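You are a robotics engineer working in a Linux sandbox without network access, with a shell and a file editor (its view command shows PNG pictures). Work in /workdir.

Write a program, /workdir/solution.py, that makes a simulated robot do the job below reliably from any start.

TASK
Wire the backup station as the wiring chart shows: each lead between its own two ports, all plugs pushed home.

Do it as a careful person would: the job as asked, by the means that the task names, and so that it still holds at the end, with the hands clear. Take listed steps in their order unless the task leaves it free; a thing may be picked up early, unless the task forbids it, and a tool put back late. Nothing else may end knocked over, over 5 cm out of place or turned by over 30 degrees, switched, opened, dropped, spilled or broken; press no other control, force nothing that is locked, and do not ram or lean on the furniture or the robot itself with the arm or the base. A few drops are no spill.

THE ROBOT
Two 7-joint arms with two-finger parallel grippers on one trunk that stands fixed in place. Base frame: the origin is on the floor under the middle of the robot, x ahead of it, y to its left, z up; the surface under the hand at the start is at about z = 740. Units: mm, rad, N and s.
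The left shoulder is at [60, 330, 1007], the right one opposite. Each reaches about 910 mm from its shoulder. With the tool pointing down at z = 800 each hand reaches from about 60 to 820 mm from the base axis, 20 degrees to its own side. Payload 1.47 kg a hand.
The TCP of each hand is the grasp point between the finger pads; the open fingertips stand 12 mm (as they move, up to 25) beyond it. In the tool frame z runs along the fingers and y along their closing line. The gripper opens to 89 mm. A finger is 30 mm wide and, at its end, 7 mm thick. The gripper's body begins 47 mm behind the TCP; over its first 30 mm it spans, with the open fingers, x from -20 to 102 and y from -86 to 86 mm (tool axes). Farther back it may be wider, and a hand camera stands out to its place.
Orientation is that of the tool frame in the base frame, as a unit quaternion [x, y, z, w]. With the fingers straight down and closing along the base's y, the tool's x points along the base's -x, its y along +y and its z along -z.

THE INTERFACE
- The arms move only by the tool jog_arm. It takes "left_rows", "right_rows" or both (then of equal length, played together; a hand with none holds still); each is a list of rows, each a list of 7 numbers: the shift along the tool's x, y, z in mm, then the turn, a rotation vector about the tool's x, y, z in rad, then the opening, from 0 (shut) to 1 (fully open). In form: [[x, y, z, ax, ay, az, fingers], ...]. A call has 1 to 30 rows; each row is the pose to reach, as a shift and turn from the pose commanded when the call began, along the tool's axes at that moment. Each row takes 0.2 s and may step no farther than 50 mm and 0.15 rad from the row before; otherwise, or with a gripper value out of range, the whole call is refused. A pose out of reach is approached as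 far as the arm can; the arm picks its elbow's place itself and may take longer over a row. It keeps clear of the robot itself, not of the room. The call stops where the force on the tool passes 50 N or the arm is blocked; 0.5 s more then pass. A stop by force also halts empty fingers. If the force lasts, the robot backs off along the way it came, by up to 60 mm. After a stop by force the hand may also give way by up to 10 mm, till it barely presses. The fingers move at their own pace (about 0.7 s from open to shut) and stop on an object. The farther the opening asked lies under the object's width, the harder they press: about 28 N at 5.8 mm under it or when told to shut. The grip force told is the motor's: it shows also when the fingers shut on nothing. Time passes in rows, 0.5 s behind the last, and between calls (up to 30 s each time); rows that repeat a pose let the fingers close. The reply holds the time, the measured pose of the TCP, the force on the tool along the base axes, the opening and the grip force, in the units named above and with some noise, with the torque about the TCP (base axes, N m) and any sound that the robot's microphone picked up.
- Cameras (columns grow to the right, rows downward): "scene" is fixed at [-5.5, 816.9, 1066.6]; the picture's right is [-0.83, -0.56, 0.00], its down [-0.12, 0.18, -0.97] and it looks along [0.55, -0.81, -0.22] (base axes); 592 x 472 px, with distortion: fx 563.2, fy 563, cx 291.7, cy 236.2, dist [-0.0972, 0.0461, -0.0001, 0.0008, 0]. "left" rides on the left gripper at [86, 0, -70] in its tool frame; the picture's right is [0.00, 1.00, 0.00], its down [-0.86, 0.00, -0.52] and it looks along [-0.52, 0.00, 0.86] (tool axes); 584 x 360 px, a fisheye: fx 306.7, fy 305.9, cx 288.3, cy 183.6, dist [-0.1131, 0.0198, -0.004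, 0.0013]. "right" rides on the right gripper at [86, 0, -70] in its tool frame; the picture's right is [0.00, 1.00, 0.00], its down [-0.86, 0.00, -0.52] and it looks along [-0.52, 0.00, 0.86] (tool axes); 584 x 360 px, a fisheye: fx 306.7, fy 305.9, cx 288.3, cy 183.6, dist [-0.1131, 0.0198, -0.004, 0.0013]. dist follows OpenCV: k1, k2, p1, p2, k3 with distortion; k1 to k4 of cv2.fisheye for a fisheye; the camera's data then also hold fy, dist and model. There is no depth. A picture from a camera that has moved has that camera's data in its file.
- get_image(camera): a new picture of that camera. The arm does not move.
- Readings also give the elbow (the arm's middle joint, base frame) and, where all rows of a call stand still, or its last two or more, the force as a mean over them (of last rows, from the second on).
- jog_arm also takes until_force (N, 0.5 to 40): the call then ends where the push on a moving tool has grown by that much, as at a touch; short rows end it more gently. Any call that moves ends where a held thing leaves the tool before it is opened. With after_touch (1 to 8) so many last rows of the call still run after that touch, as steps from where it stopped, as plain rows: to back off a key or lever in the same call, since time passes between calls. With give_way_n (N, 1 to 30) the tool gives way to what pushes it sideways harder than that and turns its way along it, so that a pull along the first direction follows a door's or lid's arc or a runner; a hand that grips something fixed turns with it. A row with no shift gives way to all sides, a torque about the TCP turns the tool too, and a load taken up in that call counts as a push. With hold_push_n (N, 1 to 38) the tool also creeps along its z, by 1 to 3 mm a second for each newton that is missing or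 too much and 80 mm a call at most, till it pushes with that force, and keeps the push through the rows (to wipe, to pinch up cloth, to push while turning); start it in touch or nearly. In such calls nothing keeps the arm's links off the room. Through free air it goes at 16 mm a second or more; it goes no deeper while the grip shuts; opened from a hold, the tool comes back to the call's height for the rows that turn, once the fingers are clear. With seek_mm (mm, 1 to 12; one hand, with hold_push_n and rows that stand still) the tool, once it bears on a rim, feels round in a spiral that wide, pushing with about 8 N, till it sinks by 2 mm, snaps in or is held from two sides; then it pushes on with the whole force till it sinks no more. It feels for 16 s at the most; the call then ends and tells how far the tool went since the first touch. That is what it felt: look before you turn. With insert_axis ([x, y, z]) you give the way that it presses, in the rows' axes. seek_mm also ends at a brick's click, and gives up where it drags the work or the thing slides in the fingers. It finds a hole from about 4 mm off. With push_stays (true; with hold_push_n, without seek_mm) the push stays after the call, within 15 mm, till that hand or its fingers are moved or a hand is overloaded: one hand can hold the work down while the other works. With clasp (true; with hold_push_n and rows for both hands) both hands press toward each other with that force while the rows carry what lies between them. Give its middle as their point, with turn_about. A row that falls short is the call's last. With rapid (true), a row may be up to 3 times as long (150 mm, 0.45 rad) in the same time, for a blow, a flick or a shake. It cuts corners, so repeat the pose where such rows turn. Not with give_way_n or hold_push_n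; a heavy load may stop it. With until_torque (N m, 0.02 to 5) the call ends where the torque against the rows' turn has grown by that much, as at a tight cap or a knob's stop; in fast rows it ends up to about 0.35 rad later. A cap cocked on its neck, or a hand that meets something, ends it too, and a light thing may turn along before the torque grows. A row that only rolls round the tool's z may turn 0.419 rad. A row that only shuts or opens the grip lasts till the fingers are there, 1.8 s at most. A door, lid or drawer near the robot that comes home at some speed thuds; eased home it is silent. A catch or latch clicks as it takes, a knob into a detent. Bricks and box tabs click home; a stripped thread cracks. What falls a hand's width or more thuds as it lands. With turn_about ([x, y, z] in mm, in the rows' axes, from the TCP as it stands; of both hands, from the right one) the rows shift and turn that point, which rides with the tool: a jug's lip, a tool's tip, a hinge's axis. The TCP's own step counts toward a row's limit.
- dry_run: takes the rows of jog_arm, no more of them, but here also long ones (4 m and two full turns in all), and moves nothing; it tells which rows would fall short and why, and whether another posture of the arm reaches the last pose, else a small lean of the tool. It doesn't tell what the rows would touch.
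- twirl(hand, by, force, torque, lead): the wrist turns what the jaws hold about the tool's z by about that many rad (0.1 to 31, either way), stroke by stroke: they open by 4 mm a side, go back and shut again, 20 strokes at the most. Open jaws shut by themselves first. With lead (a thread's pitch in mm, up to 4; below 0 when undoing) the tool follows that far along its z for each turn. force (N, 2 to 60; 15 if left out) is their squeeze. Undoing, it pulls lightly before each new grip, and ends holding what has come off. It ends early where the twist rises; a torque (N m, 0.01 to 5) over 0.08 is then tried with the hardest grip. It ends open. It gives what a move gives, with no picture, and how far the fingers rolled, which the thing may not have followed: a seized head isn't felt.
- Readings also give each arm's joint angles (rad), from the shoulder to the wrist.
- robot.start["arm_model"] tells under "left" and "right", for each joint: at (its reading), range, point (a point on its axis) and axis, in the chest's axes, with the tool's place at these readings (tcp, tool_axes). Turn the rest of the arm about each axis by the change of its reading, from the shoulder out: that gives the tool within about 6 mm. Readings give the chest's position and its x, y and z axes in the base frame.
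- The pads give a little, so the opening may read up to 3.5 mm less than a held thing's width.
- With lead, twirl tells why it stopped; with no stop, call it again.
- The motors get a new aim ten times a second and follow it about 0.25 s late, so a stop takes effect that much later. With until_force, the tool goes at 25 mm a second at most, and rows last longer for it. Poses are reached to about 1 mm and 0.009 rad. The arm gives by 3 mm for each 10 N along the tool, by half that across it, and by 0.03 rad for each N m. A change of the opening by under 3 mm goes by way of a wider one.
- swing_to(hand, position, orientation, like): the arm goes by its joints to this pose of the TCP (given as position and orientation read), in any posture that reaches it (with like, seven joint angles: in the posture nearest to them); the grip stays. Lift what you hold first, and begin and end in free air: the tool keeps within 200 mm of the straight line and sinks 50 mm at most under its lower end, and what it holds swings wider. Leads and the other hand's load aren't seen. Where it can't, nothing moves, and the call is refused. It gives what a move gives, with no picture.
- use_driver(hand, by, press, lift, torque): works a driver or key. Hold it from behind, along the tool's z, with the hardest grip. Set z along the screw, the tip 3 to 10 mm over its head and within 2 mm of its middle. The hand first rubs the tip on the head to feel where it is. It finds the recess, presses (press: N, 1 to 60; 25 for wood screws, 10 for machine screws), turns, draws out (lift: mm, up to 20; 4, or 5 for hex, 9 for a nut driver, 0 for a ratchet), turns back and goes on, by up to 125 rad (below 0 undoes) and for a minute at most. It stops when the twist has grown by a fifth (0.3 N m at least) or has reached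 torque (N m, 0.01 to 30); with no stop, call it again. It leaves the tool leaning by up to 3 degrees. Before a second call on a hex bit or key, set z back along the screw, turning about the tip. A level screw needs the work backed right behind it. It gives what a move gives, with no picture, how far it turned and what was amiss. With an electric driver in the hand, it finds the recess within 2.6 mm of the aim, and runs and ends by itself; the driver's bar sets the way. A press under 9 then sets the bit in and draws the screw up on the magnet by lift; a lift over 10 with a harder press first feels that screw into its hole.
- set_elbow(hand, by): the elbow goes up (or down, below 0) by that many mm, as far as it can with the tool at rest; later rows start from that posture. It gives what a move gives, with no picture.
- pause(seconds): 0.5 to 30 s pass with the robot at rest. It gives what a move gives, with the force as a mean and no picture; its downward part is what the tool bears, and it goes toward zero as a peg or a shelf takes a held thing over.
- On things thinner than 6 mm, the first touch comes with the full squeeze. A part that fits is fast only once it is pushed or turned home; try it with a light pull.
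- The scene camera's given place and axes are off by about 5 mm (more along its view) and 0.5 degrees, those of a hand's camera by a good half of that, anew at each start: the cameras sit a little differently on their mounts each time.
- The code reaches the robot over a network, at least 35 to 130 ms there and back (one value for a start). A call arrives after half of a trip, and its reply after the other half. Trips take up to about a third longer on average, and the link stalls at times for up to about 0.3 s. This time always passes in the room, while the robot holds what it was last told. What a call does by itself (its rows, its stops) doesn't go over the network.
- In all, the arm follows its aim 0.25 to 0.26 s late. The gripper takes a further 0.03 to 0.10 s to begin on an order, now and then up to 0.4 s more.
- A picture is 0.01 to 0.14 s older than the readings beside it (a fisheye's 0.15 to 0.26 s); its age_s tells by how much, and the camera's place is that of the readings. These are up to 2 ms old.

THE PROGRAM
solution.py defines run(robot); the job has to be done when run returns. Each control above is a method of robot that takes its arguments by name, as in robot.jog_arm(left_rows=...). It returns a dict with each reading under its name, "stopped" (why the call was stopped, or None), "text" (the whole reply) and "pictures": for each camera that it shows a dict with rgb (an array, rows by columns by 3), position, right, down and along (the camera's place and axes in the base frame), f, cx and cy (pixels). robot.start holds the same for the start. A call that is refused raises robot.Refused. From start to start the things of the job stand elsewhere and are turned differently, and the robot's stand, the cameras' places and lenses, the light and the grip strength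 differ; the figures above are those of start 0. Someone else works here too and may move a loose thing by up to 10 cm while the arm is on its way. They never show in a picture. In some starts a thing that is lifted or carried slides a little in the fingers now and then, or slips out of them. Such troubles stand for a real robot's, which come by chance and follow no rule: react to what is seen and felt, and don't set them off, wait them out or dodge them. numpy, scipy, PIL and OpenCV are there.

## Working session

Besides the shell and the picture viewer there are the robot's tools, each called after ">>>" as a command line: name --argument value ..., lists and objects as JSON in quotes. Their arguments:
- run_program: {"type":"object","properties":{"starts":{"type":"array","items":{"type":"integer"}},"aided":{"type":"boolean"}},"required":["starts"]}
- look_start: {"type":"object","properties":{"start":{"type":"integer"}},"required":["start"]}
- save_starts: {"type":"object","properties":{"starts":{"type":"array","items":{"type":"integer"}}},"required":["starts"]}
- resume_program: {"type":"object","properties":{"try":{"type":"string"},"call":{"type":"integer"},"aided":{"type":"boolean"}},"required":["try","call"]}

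Start 0 reads:
clock: 0.0
left_position: [426.1, 180.2, 1037.2]
left_orientation: [0.0, 1.0, 0.0, 0.0]
left_contact_force: [-0.1, -0.3, -0.7]
left_ft_torque: [-0.03, -0.01, -0.01]
left_grip_width: 88.6
left_grip_force: 0.0
left_joint angles: [0.684, -0.291, -0.258, 2.128, -0.077, 1.297, -2.684]
left_elbow: [39.0, 364.2, 1303.4]
right_position: [436.9, -153.3, 1051.2]
right_orientation: [0.0, 1.0, 0.0, 0.001]
right_contact_force: [-0.3, 1.0, -1.2]
right_ft_torque: [0.01, 0.0, 0.01]
right_grip_width: 88.8
right_grip_force: 0.0
right_joint angles: [1.506, -0.38, -0.901, 2.016, -0.302, 1.375, -2.44]
right_elbow: [95.1, -413.0, 1290.2]
chest position: [-0.0, 0.3, 1007.1]
chest axes: [[1.0, 0.0004, 0.0], [-0.0004, 1.0, 0.0], [0.0, 0.0, 1.0]]
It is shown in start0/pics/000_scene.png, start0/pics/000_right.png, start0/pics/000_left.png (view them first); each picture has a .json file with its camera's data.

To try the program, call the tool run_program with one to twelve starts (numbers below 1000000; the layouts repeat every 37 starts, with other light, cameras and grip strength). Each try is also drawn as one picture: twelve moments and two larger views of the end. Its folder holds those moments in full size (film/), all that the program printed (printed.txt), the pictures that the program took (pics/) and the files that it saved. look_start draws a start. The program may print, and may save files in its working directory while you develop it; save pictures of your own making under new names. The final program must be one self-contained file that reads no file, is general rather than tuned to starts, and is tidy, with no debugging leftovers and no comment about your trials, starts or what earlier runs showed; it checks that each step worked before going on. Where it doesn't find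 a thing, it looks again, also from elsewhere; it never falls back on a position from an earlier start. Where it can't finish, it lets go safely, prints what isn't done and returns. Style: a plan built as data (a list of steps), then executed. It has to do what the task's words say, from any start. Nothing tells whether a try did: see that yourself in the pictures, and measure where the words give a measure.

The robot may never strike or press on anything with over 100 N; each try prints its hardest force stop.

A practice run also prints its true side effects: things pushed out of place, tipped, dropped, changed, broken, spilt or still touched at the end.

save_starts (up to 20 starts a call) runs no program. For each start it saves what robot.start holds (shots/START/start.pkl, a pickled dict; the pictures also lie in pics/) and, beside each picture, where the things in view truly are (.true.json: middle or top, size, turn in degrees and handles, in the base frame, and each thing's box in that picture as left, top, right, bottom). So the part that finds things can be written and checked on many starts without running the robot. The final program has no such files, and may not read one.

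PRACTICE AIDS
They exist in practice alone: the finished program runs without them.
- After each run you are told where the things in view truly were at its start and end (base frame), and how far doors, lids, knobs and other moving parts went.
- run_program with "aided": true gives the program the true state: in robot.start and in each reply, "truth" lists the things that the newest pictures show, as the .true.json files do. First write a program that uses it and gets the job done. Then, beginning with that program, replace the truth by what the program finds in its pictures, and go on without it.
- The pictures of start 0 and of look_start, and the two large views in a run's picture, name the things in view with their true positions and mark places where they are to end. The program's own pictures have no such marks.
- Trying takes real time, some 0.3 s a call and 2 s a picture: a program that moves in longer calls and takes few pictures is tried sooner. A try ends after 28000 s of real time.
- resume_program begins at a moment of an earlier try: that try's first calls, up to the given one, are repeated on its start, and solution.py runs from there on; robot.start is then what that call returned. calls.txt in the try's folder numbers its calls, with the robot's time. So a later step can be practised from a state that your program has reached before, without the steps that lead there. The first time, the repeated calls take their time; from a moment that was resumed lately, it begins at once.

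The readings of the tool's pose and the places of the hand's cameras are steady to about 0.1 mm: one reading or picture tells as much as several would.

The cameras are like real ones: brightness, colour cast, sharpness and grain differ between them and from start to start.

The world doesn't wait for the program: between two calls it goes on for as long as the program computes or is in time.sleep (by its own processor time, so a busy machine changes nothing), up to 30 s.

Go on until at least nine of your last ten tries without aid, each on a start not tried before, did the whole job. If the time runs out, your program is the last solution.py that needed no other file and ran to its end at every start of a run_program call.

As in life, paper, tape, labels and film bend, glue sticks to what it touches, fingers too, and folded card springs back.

```bash
cd /workdir; ls -laR . | head -60; cat start0/pics/*.json; nproc; free -g; python3 -c "import cv2, numpy, scipy; print(cv2.__version__, numpy.__version__, scipy.__version__)"
```

```text
.:
total 16
drwxr-xr-x  4 agent agent 4096 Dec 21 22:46 .
drwxr-xr-x 22 root  root  4096 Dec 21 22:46 ..
drwxr-xr-x  2 agent agent 4096 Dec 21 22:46 pics
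drwxr-xr-x  3 agent agent 4096 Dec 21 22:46 start0

./pics:
total 8
drwxr-xr-x 2 agent agent 4096 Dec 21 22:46 .
drwxr-xr-x 4 agent agent 4096 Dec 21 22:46 ..

./start0:
total 12
drwxr-xr-x 3 agent agent 4096 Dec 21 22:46 .
drwxr-xr-x 4 agent agent 4096 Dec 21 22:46 ..
drwxr-xr-x 2 agent agent 4096 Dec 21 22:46 pics

./start0/pics:
total 904
drwxr-xr-x 2 agent agent   4096 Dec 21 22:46 .
drwxr-xr-x 3 agent agent   4096 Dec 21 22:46 ..
-rw-r--r-- 1 agent agent    264 Jan  1  1970 000_left.json
-rw-r--r-- 1 agent agent 269498 Jan  1  1970 000_left.png
-rw-r--r-- 1 agent agent    267 Jan  1  1970 000_right.json
-rw-r--r-- 1 agent agent 275156 Jan  1  1970 000_right.png
-rw-r--r-- 1 agent agent    273 Jan  1  1970 000_scene.json
-rw-r--r-- 1 agent agent 355945 Jan  1  1970 000_scene.png
{"position": [340.0, 180.1, 1107.2], "right": [-0.0022, 1.0, 0.0], "down": [0.855, 0.0018, 0.5186], "along": [0.5186, 0.0011, -0.855], "f": 306.7, "cx": 288.3, "cy": 183.6, "fy": 305.9, "dist": [-0.1131, 0.0198, -0.004, 0.0013], "model": "fisheye", "age_s": 0.194}{"position": [350.4, -153.3, 1121.1], "right": [-0.001, 1.0, 0.0002], "down": [0.854, 0.0007, 0.5204], "along": [0.5204, 0.0007, -0.854], "f": 306.7, "cx": 288.3, "cy": 183.6, "fy": 305.9, "dist": [-0.1131, 0.0198, -0.004, 0.0013], "model": "fisheye", "age_s": 0.217}{"position": [-5.5, 816.9, 1066.6], "right": [-0.8279, -0.5609, 0.0], "down": [-0.1247, 0.184, -0.975], "along": [0.5469, -0.8072, -0.2223], "f": 563.2, "cx": 291.7, "cy": 236.2, "fy": 563.0, "dist": [-0.0972, 0.0461, -0.0001, 0.0008, 0], "model": "radial", "age_s": 0.121}2
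               total        used        free      shared  buff/cache   available
Mem:               3           0           3           0           0           3
Swap:              0           0           0
4.12.0 2.3.5 1.16.1
```

View /workdir/start0/pics/000_scene.png

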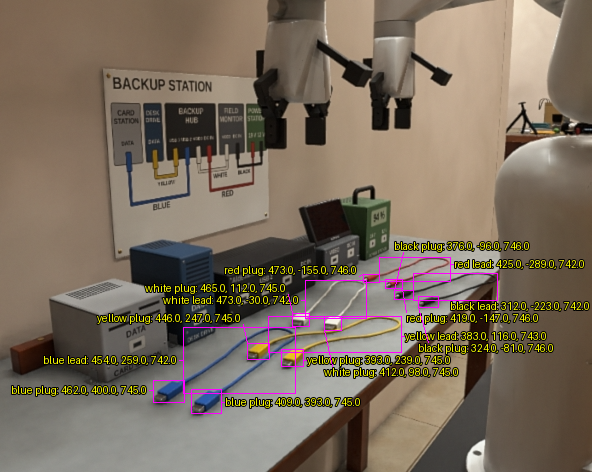

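View /workdir/start0/pics/000_right.png

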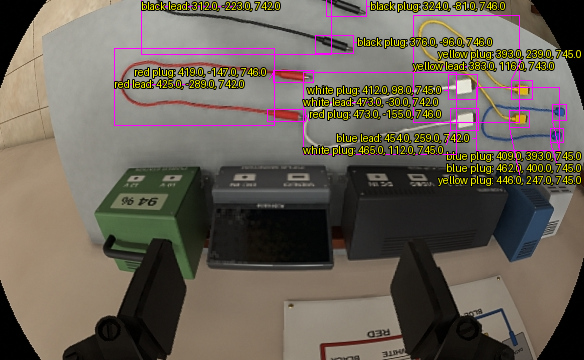

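View /workdir/start0/pics/000_left.png

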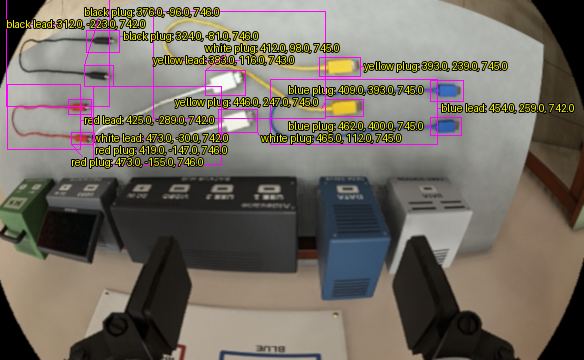

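>>> save_starts --starts '[0,1,2,3,4,5,6,7,8,9,10,11,12,13,14,15,16,17,18,19]'

```text
shots/0: start.pkl, pics/000_scene.true.json, pics/000_right.true.json, pics/000_left.true.json
shots/1: start.pkl, pics/000_scene.true.json, pics/000_right.true.json, pics/000_left.true.json
shots/2: start.pkl, pics/000_scene.true.json, pics/000_right.true.json, pics/000_left.true.json
shots/3: start.pkl, pics/000_scene.true.json, pics/000_right.true.json, pics/000_left.true.json
shots/4: start.pkl, pics/000_scene.true.json, pics/000_right.true.json, pics/000_left.true.json
shots/5: start.pkl, pics/000_scene.true.json, pics/000_right.true.json, pics/000_left.true.json
shots/6: start.pkl, pics/000_scene.true.json, pics/000_right.true.json, pics/000_left.true.json
shots/7: start.pkl, pics/000_scene.true.json, pics/000_right.true.json, pics/000_left.true.json
shots/8: start.pkl, pics/000_scene.true.json, pics/000_right.true.json, pics/000_left.true.json
shots/9: start.pkl, pics/000_scene.true.json, pics/000_right.true.json, pics/000_left.true.json
shots/10: start.pkl, pics/000_scene.true.json, pics/000_right.true.json, pics/000_left.true.json
shots/11: start.pkl, pics/000_scene.true.json, pics/000_right.true.json, pics/000_left.true.json
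shots/12: start.pkl, pics/000_scene.true.json, pics/000_right.true.json, pics/000_left.true.json
shots/13: start.pkl, pics/000_scene.true.json, pics/000_right.true.json, pics/000_left.true.json
shots/14: start.pkl, pics/000_scene.true.json, pics/000_right.true.json, pics/000_left.true.json
shots/15: start.pkl, pics/000_scene.true.json, pics/000_right.true.json, pics/000_left.true.json
shots/16: start.pkl, pics/000_scene.true.json, pics/000_right.true.json, pics/000_left.true.json
shots/17: start.pkl, pics/000_scene.true.json, pics/000_right.true.json, pics/000_left.true.json
shots/18: start.pkl, pics/000_scene.true.json, pics/000_right.true.json, pics/000_left.true.json
shots/19: start.pkl, pics/000_scene.true.json, pics/000_right.true.json, pics/000_left.true.json
```

```bash
cd /workdir; ls -R shots/0; cat shots/0/pics/000_scene.true.json; python3 -c "
import pickle
s=pickle.load(open('shots/0/start.pkl','rb'))
for k,v in s.items():
    if k=='pictures':
        for c,p in v.items(): print(c,{a:(b if a!='rgb' else b.shape) for a,b in p.items()})
    else: print(k,v)
"
```

```text
shots/0:
pics
start.pkl

shots/0/pics:
000_left.json
000_left.png
000_left.true.json
000_right.json
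000_right.png
000_right.true.json
000_scene.json
000_scene.png
000_scene.true.json
{"time_s": 0.0, "things": [{"name": "blue lead", "centre": [454.0, 259.0, 742.0], "corners": [[412.0, 371.0, 745.0], [444.0, 162.0, 742.0], [483.0, 163.0, 742.0], [465.0, 378.0, 745.0]], "top_z": 745.0, "box": [183, 327, 295, 393]}, {"name": "blue plug", "centre": [409.0, 393.0, 745.0], "size": [17.0, 11.0, 49.0], "yaw": 8.0, "tilt": 90, "foot_top_z": [740.0, 751.0], "box": [191, 389, 221, 413]}, {"name": "blue plug", "centre": [462.0, 400.0, 745.0], "size": [17.0, 11.0, 49.0], "yaw": 8.0, "tilt": 90, "foot_top_z": [740.0, 751.0], "box": [153, 380, 184, 402]}, {"name": "yellow lead", "centre": [383.0, 116.0, 743.0], "corners": [[326.0, 37.0, 742.0], [362.0, 24.0, 742.0], [449.0, 224.0, 745.0], [396.0, 217.0, 745.0]], "top_z": 746.0, "box": [268, 316, 401, 352]}, {"name": "yellow plug", "centre": [393.0, 239.0, 745.0], "size": [17.0, 11.0, 49.0], "yaw": 8.0, "tilt": 90, "foot_top_z": [740.0, 751.0], "box": [281, 349, 303, 366]}, {"name": "yellow plug", "centre": [446.0, 247.0, 745.0], "size": [17.0, 11.0, 49.0], "yaw": 8.0, "tilt": 90, "foot_top_z": [740.0, 751.0], "box": [247, 343, 269, 359]}, {"name": "white lead", "centre": [473.0, -30.0, 742.0], "corners": [[418.0, 77.0, 745.0], [475.0, -126.0, 742.0], [516.0, -118.0, 742.0], [470.0, 90.0, 745.0]], "top_z": 745.0, "box": [305, 280, 366, 318]}, {"name": "white plug", "centre": [412.0, 98.0, 745.0], "size": [21.0, 11.0, 49.0], "yaw": 15.0, "tilt": 90, "foot_top_z": [740.0, 751.0], "box": [324, 316, 341, 330]}, {"name": "white plug", "centre": [465.0, 112.0, 745.0], "size": [21.0, 11.0, 49.0], "yaw": 15.0, "tilt": 90, "foot_top_z": [740.0, 751.0], "box": [292, 313, 309, 326]}, {"name": "red lead", "centre": [425.0, -289.0, 742.0], "corners":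 [[389.0, -378.0, 742.0], [433.0, -384.0, 742.0], [469.0, -177.0, 746.0], [416.0, -169.0, 746.0]], "top_z": 746.0, "box": [379, 257, 450, 281]}, {"name": "red plug", "centre": [419.0, -147.0, 746.0], "size": [12.0, 12.0, 50.0], "yaw": -9.0, "tilt": 90, "foot_top_z": [740.0, 752.0], "box": [385, 279, 402, 288]}, {"name": "red plug", "centre": [473.0, -155.0, 746.0], "size": [12.0, 12.0, 50.0], "yaw": -9.0, "tilt": 90, "foot_top_z": [740.0, 752.0], "box": [363, 274, 379, 282]}, {"name": "black lead", "centre": [312.0, -223.0, 742.0], "corners": [[264.0, -307.0, 742.0], [304.0, -320.0, 742.0], [370.0, -118.0, 746.0], [318.0, -103.0, 746.0]], "top_z": 746.0, "box": [413, 273, 497, 300]}, {"name": "black plug", "centre": [324.0, -81.0, 746.0], "size": [12.0, 12.0, 50.0], "yaw": -16.0, "tilt": 90, "foot_top_z": [740.0, 752.0], "box": [418, 296, 438, 307]}, {"name": "black plug", "centre": [376.0, -96.0, 746.0], "size": [12.0, 12.0, 50.0], "yaw": -16.0, "tilt": 90, "foot_top_z": [740.0, 752.0], "box": [394, 290, 413, 299]}]}stopped None
text clock: 0.0
left_position: [426.1, 180.2, 1037.2]
left_orientation: [0.0, 1.0, 0.0, 0.0]
left_contact_force: [-0.1, -0.3, -0.7]
left_ft_torque: [-0.03, -0.01, -0.01]
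left_grip_width: 88.6
left_grip_force: 0.0
left_joint angles: [0.684, -0.291, -0.258, 2.128, -0.077, 1.297, -2.684]
left_elbow: [39.0, 364.2, 1303.4]
right_position: [436.9, -153.3, 1051.2]
right_orientation: [0.0, 1.0, 0.0, 0.001]
right_contact_force: [-0.3, 1.0, -1.2]
right_ft_torque: [0.01, 0.0, 0.01]
right_grip_width: 88.8
right_grip_force: 0.0
right_joint angles: [1.506, -0.38, -0.901, 2.016, -0.302, 1.375, -2.44]
right_elbow: [95.1, -413.0, 1290.2]
chest position: [-0.0, 0.3, 1007.1]
chest axes: [[1.0, 0.0004, 0.0], [-0.0004, 1.0, 0.0], [0.0, 0.0, 1.0]]
clock 0.0
left_position [426.1, 180.2, 1037.2]
left_orientation [0.0, 1.0, 0.0, 0.0]
left_contact_force [-0.1, -0.3, -0.7]
left_ft_torque [-0.03, -0.01, -0.01]
left_grip_width 88.6
left_grip_force 0.0
left_joint angles [0.684, -0.291, -0.258, 2.128, -0.077, 1.297, -2.684]
left_elbow [39.0, 364.2, 1303.4]
right_position [436.9, -153.3, 1051.2]
right_orientation [0.0, 1.0, 0.0, 0.001]
right_contact_force [-0.3, 1.0, -1.2]
right_ft_torque [0.01, 0.0, 0.01]
right_grip_width 88.8
right_grip_force 0.0
right_joint angles [1.506, -0.38, -0.901, 2.016, -0.302, 1.375, -2.44]
right_elbow [95.1, -413.0, 1290.2]
chest position [-0.0, 0.3, 1007.1]
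chest axes [[1.0, 0.0004, 0.0], [-0.0004, 1.0, 0.0], [0.0, 0.0, 1.0]]
scene {'position': array([  -5.5,  816.9, 1066.6]), 'right': array([-0.8279, -0.5609,  0.    ]), 'down': array([-0.1247,  0.184 , -0.975 ]), 'along': array([ 0.5469, -0.8072, -0.2223]), 'f': 563.2, 'cx': 291.7, 'cy': 236.2, 'fy': 563.0, 'dist': array([-0.0972,  0.0461, -0.0001,  0.0008,  0.    ]), 'model': 'radial', 'age_s': 0.121, 'rgb': (472, 592, 3)}
right {'position': array([ 350.4, -153.3, 1121.1]), 'right': array([-1.e-03,  1.e+00,  2.e-04]), 'down': array([8.540e-01, 7.000e-04, 5.204e-01]), 'along': array([ 5.204e-01,  7.000e-04, -8.540e-01]), 'f': 306.7, 'cx': 288.3, 'cy': 183.6, 'fy': 305.9, 'dist': array([-0.1131,  0.0198, -0.004 ,  0.0013]), 'model': 'fisheye', 'age_s': 0.217, 'rgb': (360, 584, 3)}
left {'position': array([ 340. ,  180.1, 1107.2]), 'right': array([-0.0022,  1.    ,  0.    ]), 'down': array([0.855 , 0.0018, 0.5186]), 'along': array([ 0.5186,  0.0011, -0.855 ]), 'f': 306.7, 'cx': 288.3, 'cy': 183.6, 'fy': 305.9, 'dist': array([-0.1131,  0.0198, -0.004 ,  0.0013]), 'model': 'fisheye', 'age_s': 0.194, 'rgb': (360, 584, 3)}
arm_model {'left': {'at': [0.68399, -0.29199, -0.25848, 2.12825, -0.07645, 1.29678, -2.68449], 'range': [[-3.05433, 3.05433], [-2.02458, 2.05949], [-3.05433, 3.05433], [-0.05236, 3.15905], [-3.05433, 3.05433], [-1.65806, 3.10669], [-3.05433, 3.05433]], 'point': [[60.0, 330.0, 0.0], [60.0, 330.0, 0.0], [-5.4, 383.3, 280.6], [40.8, 363.0, 295.2], [358.1, 213.6, 276.9], [358.1, 213.6, 276.9], [426.3, 180.1, 179.9]], 'axis': [[0.0, 0.0, -1.0], [0.6319, 0.7751, 0.0], [0.2231, -0.1819, -0.9577], [0.4212, 0.904, -0.0736], [-0.864, 0.4246, 0.2706], [0.441, 0.8975, 0.0], [0.0, 0.0, 1.0]], 'slides': [False, False, False, False, False, False, False], 'tcp': [426.3, 180.1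, 30.1], 'tool_axes': [[-1.0, -0.0004, 0.0], [-0.0004, 1.0, 0.0], [0.0, 0.0, -1.0]]}, 'right': {'at': [1.50604, -0.38048, -0.90042, 2.01655, -0.30229, 1.37602, -2.43927], 'range': [[-3.05433, 3.05433], [-2.02458, 2.05949], [-3.05433, 3.05433], [-0.05236, 3.15905], [-3.05433, 3.05433], [-1.65806, 3.10669], [-3.05433, 3.05433]], 'point': [[60.0, -330.0, 0.0], [60.0, -330.0, 0.0], [53.0, -438.6, 272.0], [96.0, -411.0, 284.2], [378.4, -202.4, 291.0], [378.4, -202.4, 291.0], [436.6, -153.4, 194.1]], 'axis': [[0.0, 0.0, 1.0], [-0.9979, 0.0647, 0.0], [-0.024, -0.3706, 0.9285], [-0.5729, 0.7662, 0.291], [0.7496, 0.6334, -0.1921], [-0.6456, 0.7636, -0.0012], [0.0018, 0.0, -1.0]], 'slides': [False, False, False, False, False, False, False], 'tcp': [436.9, -153.4, 44.3], 'tool_axes': [[-1.0, 0.0005, -0.0018], [0.0005, 1.0, 0.0], [0.0018, 0.0, -1.0]]}}
```

>>> save_starts --starts '[20,21,22,23,24,25,26,27,28,29,30,31,32,33,34,35,36,37,38,39]'

```text
shots/20: start.pkl, pics/000_scene.true.json, pics/000_right.true.json, pics/000_left.true.json
shots/21: start.pkl, pics/000_scene.true.json, pics/000_right.true.json, pics/000_left.true.json
shots/22: start.pkl, pics/000_scene.true.json, pics/000_right.true.json, pics/000_left.true.json
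shots/23: start.pkl, pics/000_scene.true.json, pics/000_right.true.json, pics/000_left.true.json
shots/24: start.pkl, pics/000_scene.true.json, pics/000_right.true.json, pics/000_left.true.json
shots/25: start.pkl, pics/000_scene.true.json, pics/000_right.true.json, pics/000_left.true.json
shots/26: start.pkl, pics/000_scene.true.json, pics/000_right.true.json, pics/000_left.true.json
shots/27: start.pkl, pics/000_scene.true.json, pics/000_right.true.json, pics/000_left.true.json
shots/28: start.pkl, pics/000_scene.true.json, pics/000_right.true.json, pics/000_left.true.json
shots/29: start.pkl, pics/000_scene.true.json, pics/000_right.true.json, pics/000_left.true.json
shots/30: start.pkl, pics/000_scene.true.json, pics/000_right.true.json, pics/000_left.true.json
shots/31: start.pkl, pics/000_scene.true.json, pics/000_right.true.json, pics/000_left.true.json
shots/32: start.pkl, pics/000_scene.true.json, pics/000_right.true.json, pics/000_left.true.json
shots/33: start.pkl, pics/000_scene.true.json, pics/000_right.true.json, pics/000_left.true.json
shots/34: start.pkl, pics/000_scene.true.json, pics/000_right.true.json, pics/000_left.true.json
shots/35: start.pkl, pics/000_scene.true.json, pics/000_right.true.json, pics/000_left.true.json
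shots/36: start.pkl, pics/000_scene.true.json, pics/000_right.true.json, pics/000_left.true.json
shots/37: start.pkl, pics/000_scene.true.json, pics/000_right.true.json, pics/000_left.true.json
shots/38: start.pkl, pics/000_scene.true.json, pics/000_right.true.json, pics/000_left.true.json
shots/39: start.pkl, pics/000_scene.true.json, pics/000_right.true.json, pics/000_left.true.json
```

```bash
cd /workdir; mkdir -p v; cat > mont.py <<'E'
import pickle, cv2, numpy as np, sys
def load(i): return pickle.load(open(f'shots/{i}/start.pkl','rb'))
if __name__=='__main__':
    for g in range(0,36,9):
        ims=[]
        for i in range(g,g+9):
            im=load(i)['pictures']['scene']['rgb'][:,:,::-1].copy()
            cv2.putText(im,str(i),(5,25),0,1,(0,255,255),2); ims.append(im)
        cv2.imwrite(f'v/scene{g}.png',np.vstack([np.hstack(ims[k:k+3]) for k in (0,3,6)]))
E
python3 mont.py
```

```text
(no output)
```

View /workdir/v/scene0.png

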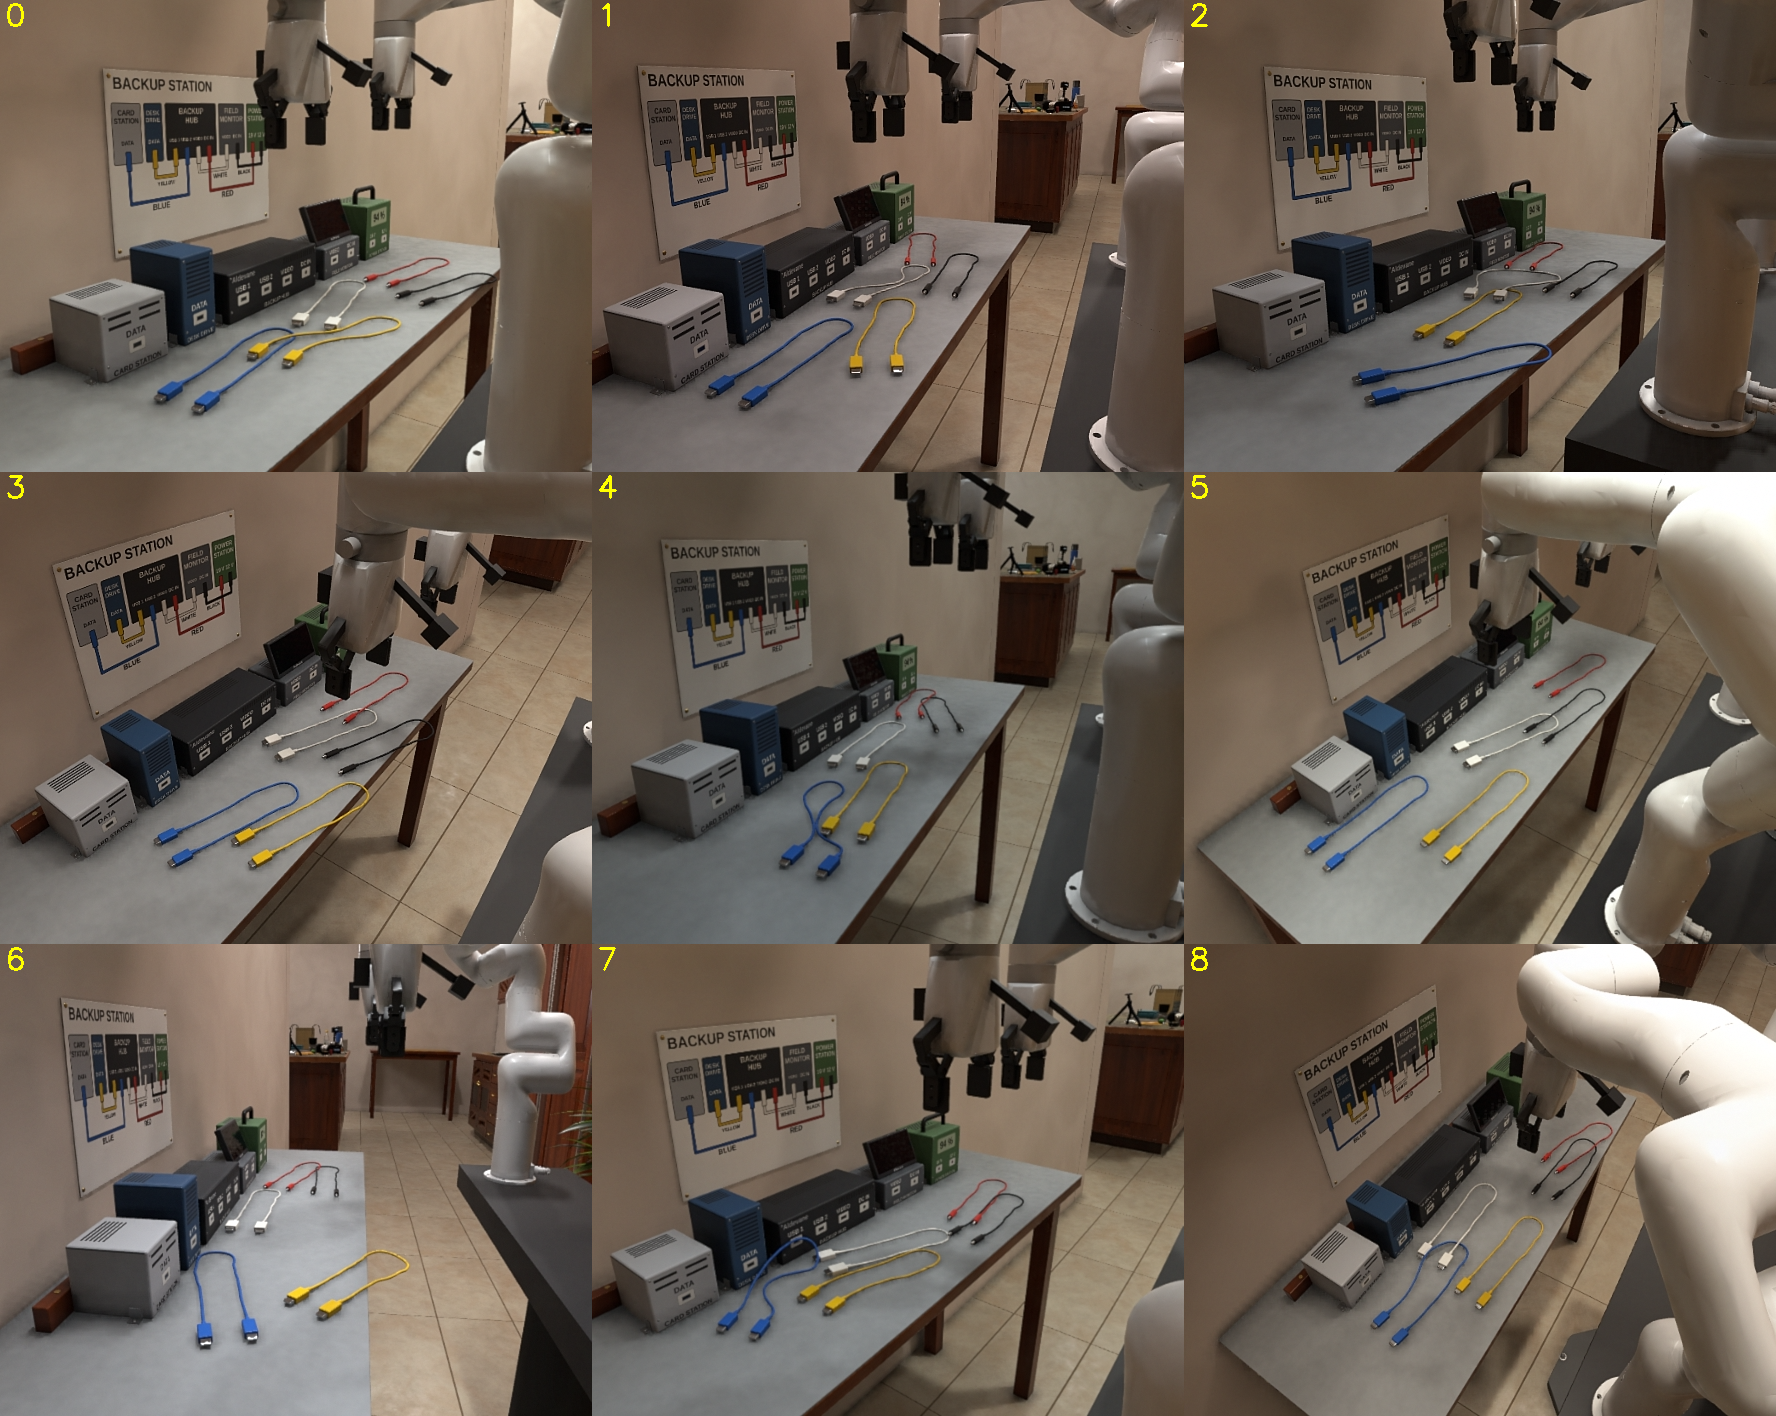

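View /workdir/v/scene9.png

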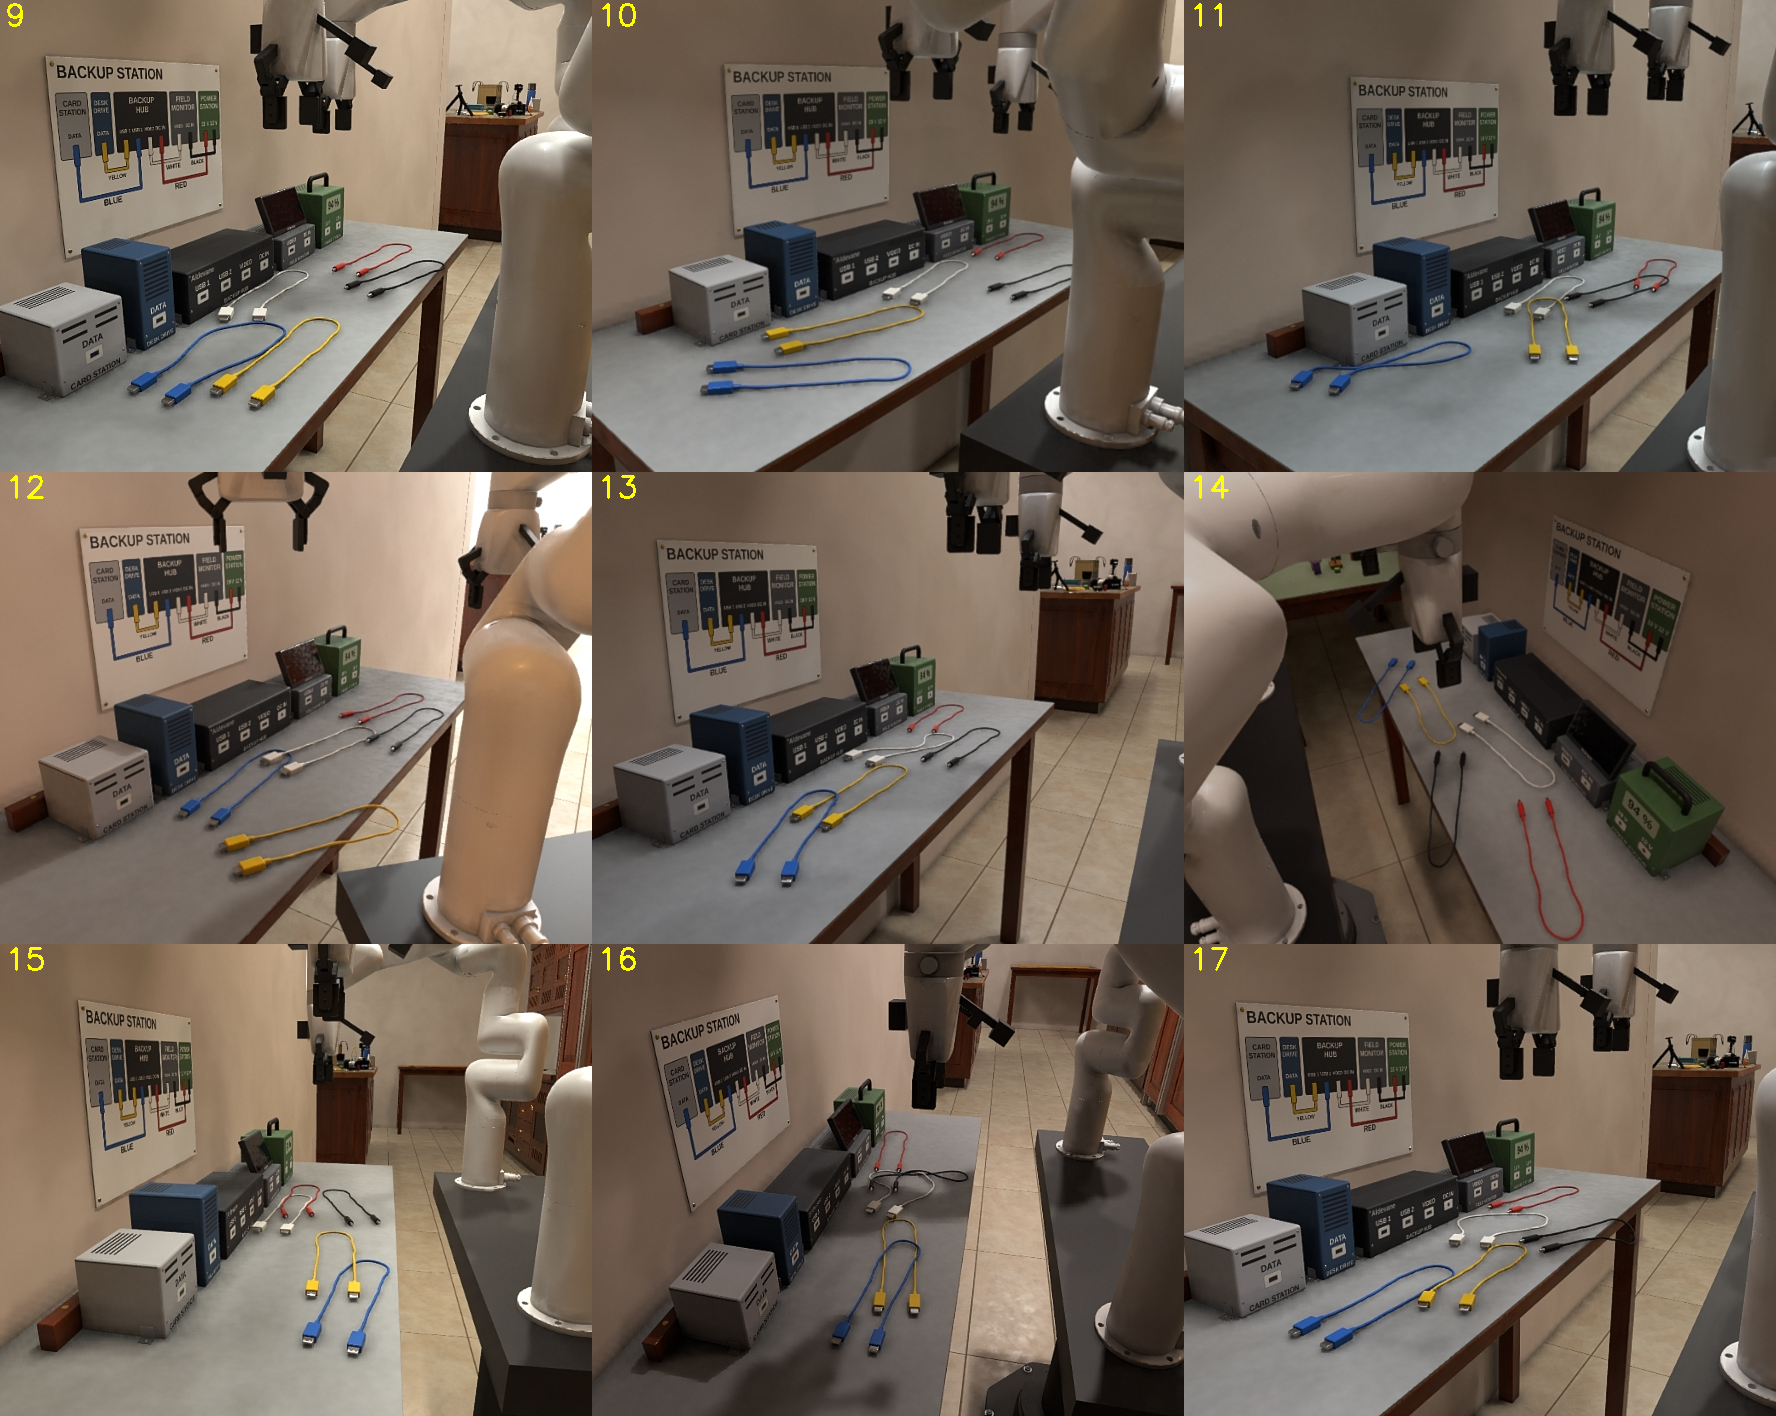

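```bash
cd /workdir; python3 -c "
from mont import *
im=load(0)['pictures']['scene']['rgb'][50:270,90:290,::-1]
a=cv2.resize(im,None,fx=4,fy=4,interpolation=cv2.INTER_CUBIC)
im=load(7)['pictures']['scene']['rgb'][55:275,60:260,::-1]
b=cv2.resize(im,None,fx=4,fy=4,interpolation=cv2.INTER_CUBIC)
cv2.imwrite('v/chart.png',np.hstack([a,b]))
"
python3 - <<'E'
import json,pickle,numpy as np
for i in range(37):
    s=pickle.load(open(f'shots/{i}/start.pkl','rb'))
    th={}
    for c in ['scene','left','right']:
        for t in json.load(open(f'shots/{i}/pics/000_{c}.true.json'))['things']:
            if 'plug' in t['name']: th[(t['name'],tuple(t['centre']))]=t
            elif 'lead' not in t['name']: print('OTHER',t)
    print(i, np.round(s['left_position']), np.round(s['right_position']), s['chest position'], ' | '.join(f"{k[0][:3]} {k[1][0]:.0f},{k[1][1]:.0f},{k[1][2]:.0f} {t['yaw']:.0f}" for k,t in th.items()))
E
```

```text
0 [ 426.  180. 1037.] [ 437. -153. 1051.] [-0.0, 0.3, 1007.1] blu 409,393,745 8 | blu 462,400,745 8 | yel 393,239,745 8 | yel 446,247,745 8 | whi 412,98,745 15 | whi 465,112,745 15 | red 419,-147,746 -9 | red 473,-155,746 -9 | bla 324,-81,746 -16 | bla 376,-96,746 -16
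1 [ 430.  171. 1043.] [ 424. -185. 1047.] [0.1, 0.1, 1007.0] blu 496,399,745 -4 | blu 550,395,745 -4 | yel 371,258,745 26 | yel 419,282,745 26 | whi 508,78,745 -3 | whi 562,75,745 -3 | red 465,-169,746 18 | red 517,-152,746 18 | bla 371,-21,746 5 | bla 425,-16,746 5
2 [ 384.  258. 1116.] [ 459.  -62. 1039.] [0.0, -0.1, 1007.1] blu 370,500,745 -30 | blu 416,473,745 -30 | yel 394,321,745 2 | yel 448,323,745 2 | whi 433,124,745 18 | whi 484,141,745 18 | red 462,-67,746 17 | red 514,-51,746 17 | bla 321,44,746 0 | bla 375,43,746 0
3 [ 386.  256. 1078.] [ 440. -144. 1013.] [0.1, 0.0, 1007.1] blu 574,433,745 -17 | blu 625,417,745 -17 | yel 471,356,745 -18 | yel 523,339,745 -18 | whi 594,132,745 -22 | whi 644,111,745 -22 | red 555,-47,747 -7 | red 620,-58,746 -11 | bla 473,94,746 -21 | bla 523,74,746 -22
4 [ 371.  126. 1109.] [ 374. -117. 1092.] [0.1, -0.1, 1007.0] blu 397,402,745 1 | blu 451,403,745 1 | yel 391,312,745 8 | yel 444,319,745 8 | whi 500,110,745 12 | whi 553,121,745 12 | red 503,-191,746 30 | red 549,-164,746 30 | bla 394,-144,746 29 | bla 441,-118,746 29
5 [ 394.  243. 1091.] [ 430. -173. 1057.] [0.0, -0.2, 1007.1] blu 540,539,745 -5 | blu 594,534,745 -5 | yel 382,406,745 -6 | yel 436,400,745 -6 | whi 487,195,745 -23 | whi 536,173,745 -23 | red 460,-123,746 -11 | red 513,-133,746 -11 | bla 391,39,746 -10 | bla 443,31,747 -15
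6 [ 410.  214. 1072.] [ 425. -184. 1079.] [-0.3, -0.1, 1006.9] blu 572,437,745 20 | blu 623,455,745 20 | yel 477,376,745 -33 | yel 523,347,745 -33 | whi 620,101,745 0 | whi 674,101,745 0 | red 600,-157,746 -12 | red 654,-162,746 -12 | bla 492,-130,746 3 | bla 544,-138,746 -1
7 [ 375.  113. 1084.] [ 424. -185. 1056.] [0.0, -0.1, 1007.1] blu 587,278,745 22 | blu 637,298,745 22 | yel 542,169,745 2 | yel 596,171,745 2 | whi 609,91,745 -23 | whi 659,70,745 -23 | red 515,-225,746 11 | red 568,-216,746 10 | bla 471,-151,746 -4 | bla 524,-155,746 -4
8 [ 364.  145. 1120.] [ 431. -168. 1057.] [-0.2, 0.0, 1007.0] blu 480,422,745 -9 | blu 534,413,745 -9 | yel 384,270,745 -6 | yel 438,264,745 -6 | whi 502,234,746 2 | whi 556,235,745 1 | red 403,-152,746 -19 | red 455,-171,746 -6 | bla 374,-66,746 -15 | bla 428,-56,746 -4
9 [ 390.  249. 1054.] [ 461.  -37. 1028.] [-0.1, -0.1, 1007.0] blu 432,456,745 0 | blu 486,456,745 0 | yel 343,411,745 0 | yel 397,411,745 0 | whi 471,210,746 25 | whi 520,233,745 25 | red 402,-59,746 -8 | red 455,-67,746 -8 | bla 340,32,746 -18 | bla 391,16,746 -18
10 [ 378.  267. 1096.] [ 447. -120. 1024.] [0.1, 0.2, 1006.9] blu 432,588,745 -39 | blu 474,554,745 -39 | yel 455,457,745 -17 | yel 507,442,745 -17 | whi 439,188,745 13 | whi 492,199,745 12 | red 465,-123,746 12 | red 518,-112,746 12 | bla 316,59,746 -9 | bla 370,50,746 -9
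11 [ 358.  158. 1091.] [ 355. -166. 1117.] [-0.2, -0.2, 1007.0] blu 520,476,745 26 | blu 569,499,745 26 | yel 333,208,745 33 | yel 377,238,745 34 | whi 452,95,745 12 | whi 506,103,745 9 | red 348,-163,746 8 | red 385,-158,747 19 | bla 399,-9,746 -13 | bla 452,-17,746 -13
12 [ 336.  520. 1122.] [ 456.   81. 1021.] [-0.1, -0.1, 1006.9] blu 318,589,745 51 | blu 352,631,745 51 | yel 195,562,745 14 | yel 248,575,745 14 | whi 442,454,745 30 | whi 488,481,746 30 | red 627,254,746 34 | red 669,278,746 20 | bla 487,242,746 42 | bla 534,271,746 36
13 [ 380.   92. 1119.] [ 390. -250. 1063.] [0.0, 0.1, 1007.1] blu 520,304,745 28 | blu 568,329,745 28 | yel 550,172,745 -1 | yel 604,171,745 -1 | whi 619,-67,745 -8 | whi 673,-74,745 -8 | red 602,-294,746 15 | red 655,-280,746 15 | bla 490,-126,746 -4 | bla 544,-129,746 -4
14 [ 373.  120. 1105.] [ 384. -258. 1082.] [-0.1, 0.0, 1006.9] blu 443,315,745 -38 | blu 486,282,745 -38 | yel 438,178,745 9 | yel 491,186,745 9 | whi 519,-37,745 24 | whi 569,-15,745 24 | red 519,-295,746 -19 | red 570,-312,746 -19 | bla 425,-100,746 -28 | bla 472,-126,746 -28
15 [ 387.  254. 1123.] [ 442. -138. 1014.] [-0.1, 0.0, 1007.0] blu 328,449,745 -8 | blu 381,437,745 -6 | yel 340,317,746 2 | yel 398,322,745 4 | whi 479,86,745 -3 | whi 533,84,745 -3 | red 451,-19,746 21 | red 501,0,746 21 | bla 318,4,746 20 | bla 369,22,746 20
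16 [ 394.  243. 1057.] [ 446. -124. 1014.] [0.1, 0.1, 1007.1] blu 429,420,745 -1 | blu 483,418,745 -5 | yel 391,335,745 9 | yel 445,343,745 7 | whi 475,80,745 -18 | whi 523,70,745 -13 | red 507,-118,746 7 | red 561,-112,746 7 | bla 497,-27,746 9 | bla 550,-19,746 9
17 [ 408.  218. 1037.] [ 386.  -67. 1070.] [-0.1, -0.1, 1007.2] blu 504,502,745 -1 | blu 558,501,745 -1 | yel 428,349,745 21 | yel 478,368,745 21 | whi 520,138,745 16 | whi 572,153,745 16 | red 567,-53,746 -13 | red 620,-65,746 -12 | bla 415,113,746 -26 | bla 464,89,746 -26
18 [ 403.  294. 1033.] [ 382.  -85. 1112.] [0.1, 0.1, 1007.2] blu 460,564,745 7 | blu 514,570,745 7 | yel 389,436,745 5 | yel 443,441,745 5 | whi 370,129,745 -2 | whi 424,127,745 -2 | red 418,-116,746 12 | red 471,-104,746 12 | bla 315,24,746 -9 | bla 368,16,746 -9
19 [ 374.  117. 1108.] [ 394. -242. 1106.] [0.0, 0.1, 1006.9] blu 505,335,745 34 | blu 550,365,745 34 | yel 540,270,745 4 | yel 594,273,745 4 | whi 604,195,745 -8 | whi 658,188,745 -8 | red 512,-214,746 19 | red 599,-225,746 8 | bla 467,-158,746 24 | bla 519,-140,746 23
20 [ 475.  378. 1026.] [ 382.  -85. 1116.] [-0.1, -0.3, 1007.0] blu 597,585,745 -37 | blu 640,552,745 -37 | yel 442,337,745 37 | yel 485,369,745 37 | whi 554,192,745 -28 | whi 601,167,745 -28 | red 518,-92,746 -34 | red 562,-123,746 -34 | bla 413,37,746 21 | bla 459,57,746 23
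21 [ 446.  123. 1053.] [ 428. -176. 1079.] [-0.1, -0.1, 1007.0] blu 651,438,745 -38 | blu 694,404,745 -38 | yel 470,251,745 18 | yel 522,267,745 18 | whi 594,77,745 -16 | whi 646,62,745 -16 | red 568,-227,746 -3 | red 622,-229,746 -3 | bla 599,-59,746 10 | bla 652,-49,746 10
22 [ 376.  109. 1112.] [ 389. -251. 1052.] [0.1, -0.1, 1006.9] blu 499,289,745 -16 | blu 551,275,745 -16 | yel 381,206,745 11 | yel 434,216,745 11 | whi 487,51,746 7 | whi 541,58,745 7 | red 468,-246,746 19 | red 520,-228,746 19 | bla 369,-47,746 5 | bla 423,-42,746 5
23 [ 402.  229. 1049.] [ 380.  -95. 1110.] [0.0, -0.0, 1007.3] blu 611,539,745 13 | blu 663,551,745 13 | yel 446,241,745 -35 | yel 490,210,745 -35 | whi 523,119,745 -18 | whi 574,103,745 -18 | red 552,-160,746 -13 | red 605,-171,746 -13 | bla 440,45,746 -12 | bla 493,33,746 -12
24 [ 370.  128. 1110.] [ 410. -214. 1059.] [-0.0, -0.0, 1006.9] blu 705,362,746 10 | blu 758,370,745 11 | yel 475,82,745 25 | yel 524,105,745 25 | whi 616,-90,745 -5 | whi 670,-94,745 -6 | red 619,-251,747 -14 | red 671,-265,746 -15 | bla 467,-155,746 8 | bla 520,-147,746 8
25 [ 436.  156. 1044.] [ 404. -225. 1035.] [0.0, 0.0, 1007.0] blu 661,468,745 -32 | blu 706,440,745 -32 | yel 441,320,745 1 | yel 495,320,745 1 | whi 545,76,745 -20 | whi 596,57,745 -20 | red 530,-263,746 -14 | red 582,-277,746 -14 | bla 419,-53,746 -24 | bla 468,-75,746 -24
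26 [ 378.  102. 1113.] [ 402. -229. 1089.] [0.0, -0.1, 1006.8] blu 438,251,745 31 | blu 485,278,745 31 | yel 310,298,745 -4 | yel 364,295,745 -4 | whi 481,-19,745 6 | whi 535,-13,745 6 | red 439,-211,746 18 | red 490,-194,746 19 | bla 387,-54,746 -6 | bla 441,-60,746 -6
27 [ 418.  332. 1014.] [ 450. -109. 1051.] [0.0, -0.0, 1007.0] blu 523,506,745 -13 | blu 576,494,745 -13 | yel 437,359,745 -6 | yel 491,354,745 -6 | whi 510,142,745 11 | whi 563,152,745 11 | red 552,-126,746 14 | red 604,-113,746 14 | bla 432,51,746 -33 | bla 477,21,746 -33
28 [ 365.  285. 1105.] [ 445. -127. 1018.] [0.0, 0.1, 1007.2] blu 436,525,745 -30 | blu 483,498,745 -30 | yel 440,401,745 -4 | yel 494,398,745 -4 | whi 525,196,745 25 | whi 574,219,745 25 | red 522,-77,746 20 | red 572,-59,746 20 | bla 431,82,746 29 | bla 479,108,746 29
29 [ 378.  101. 1084.] [ 356. -164. 1105.] [-0.0, -0.0, 1007.0] blu 552,343,745 23 | blu 601,364,745 23 | yel 463,253,745 -3 | yel 517,251,745 -3 | whi 597,62,745 -14 | whi 649,49,745 -14 | red 580,-210,746 14 | red 632,-197,746 14 | bla 471,-115,746 2 | bla 525,-114,746 2
30 [ 373.  119. 1068.] [ 422. -190. 1042.] [-0.1, 0.1, 1007.0] blu 530,449,745 -15 | blu 582,434,745 -15 | yel 373,290,745 23 | yel 422,311,745 23 | whi 502,43,745 31 | whi 549,71,745 31 | red 402,-206,746 -2 | red 456,-208,746 -2 | bla 363,-58,746 -12 | bla 416,-69,746 -12
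31 [ 360.  153. 1090.] [ 354. -168. 1103.] [0.0, 0.0, 1006.9] blu 633,477,745 15 | blu 685,492,745 15 | yel 420,333,745 -23 | yel 470,312,745 -23 | whi 545,138,745 -24 | whi 594,116,745 -24 | red 537,-209,746 16 | red 589,-195,746 16 | bla 430,-31,746 -5 | bla 484,-35,747 -5
32 [ 382.   86. 1088.] [ 359. -157. 1090.] [0.2, 0.1, 1007.0] blu 480,291,745 32 | blu 526,319,745 32 | yel 361,148,745 -11 | yel 414,138,745 -11 | whi 517,29,745 -35 | whi 561,-2,745 -35 | red 475,-200,746 7 | red 530,-193,746 6 | bla 395,-53,746 -27 | bla 440,-76,746 -28
33 [ 351.  173. 1120.] [ 383.  -83. 1084.] [0.0, -0.1, 1006.9] blu 483,371,745 -19 | blu 528,361,745 -26 | yel 369,387,745 -4 | yel 423,383,745 -6 | whi 488,98,745 16 | whi 540,113,745 16 | red 491,-122,746 -15 | red 543,-136,746 -15 | bla 382,52,746 -6 | bla 436,46,746 -6
34 [ 430.  172. 1066.] [ 434. -161. 1014.] [0.0, 0.1, 1007.1] blu 511,448,745 19 | blu 562,465,745 19 | yel 439,374,745 7 | yel 493,381,745 7 | whi 527,-3,745 33 | whi 572,26,745 32 | red 506,-159,746 3 | red 560,-157,746 2 | bla 421,1,746 -38 | bla 463,-33,746 -40
35 [ 402.  229. 1100.] [ 441. -141. 1050.] [0.0, -0.1, 1007.0] blu 548,532,745 -13 | blu 601,520,745 -13 | yel 407,322,745 5 | yel 461,327,745 5 | whi 571,85,745 -11 | whi 624,74,745 -11 | red 516,-108,746 -25 | red 565,-131,746 -25 | bla 413,-11,746 -5 | bla 467,-16,746 -5
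36 [ 384.   77. 1060.] [ 410. -214. 1041.] [0.1, -0.1, 1007.0] blu 605,232,745 18 | blu 656,249,745 18 | yel 491,178,745 -10 | yel 544,169,745 -10 | whi 598,0,745 -35 | whi 642,-31,745 -35 | red 596,-130,746 0 | red 650,-131,746 0 | bla 491,-159,746 -21 | bla 541,-178,746 -21
```

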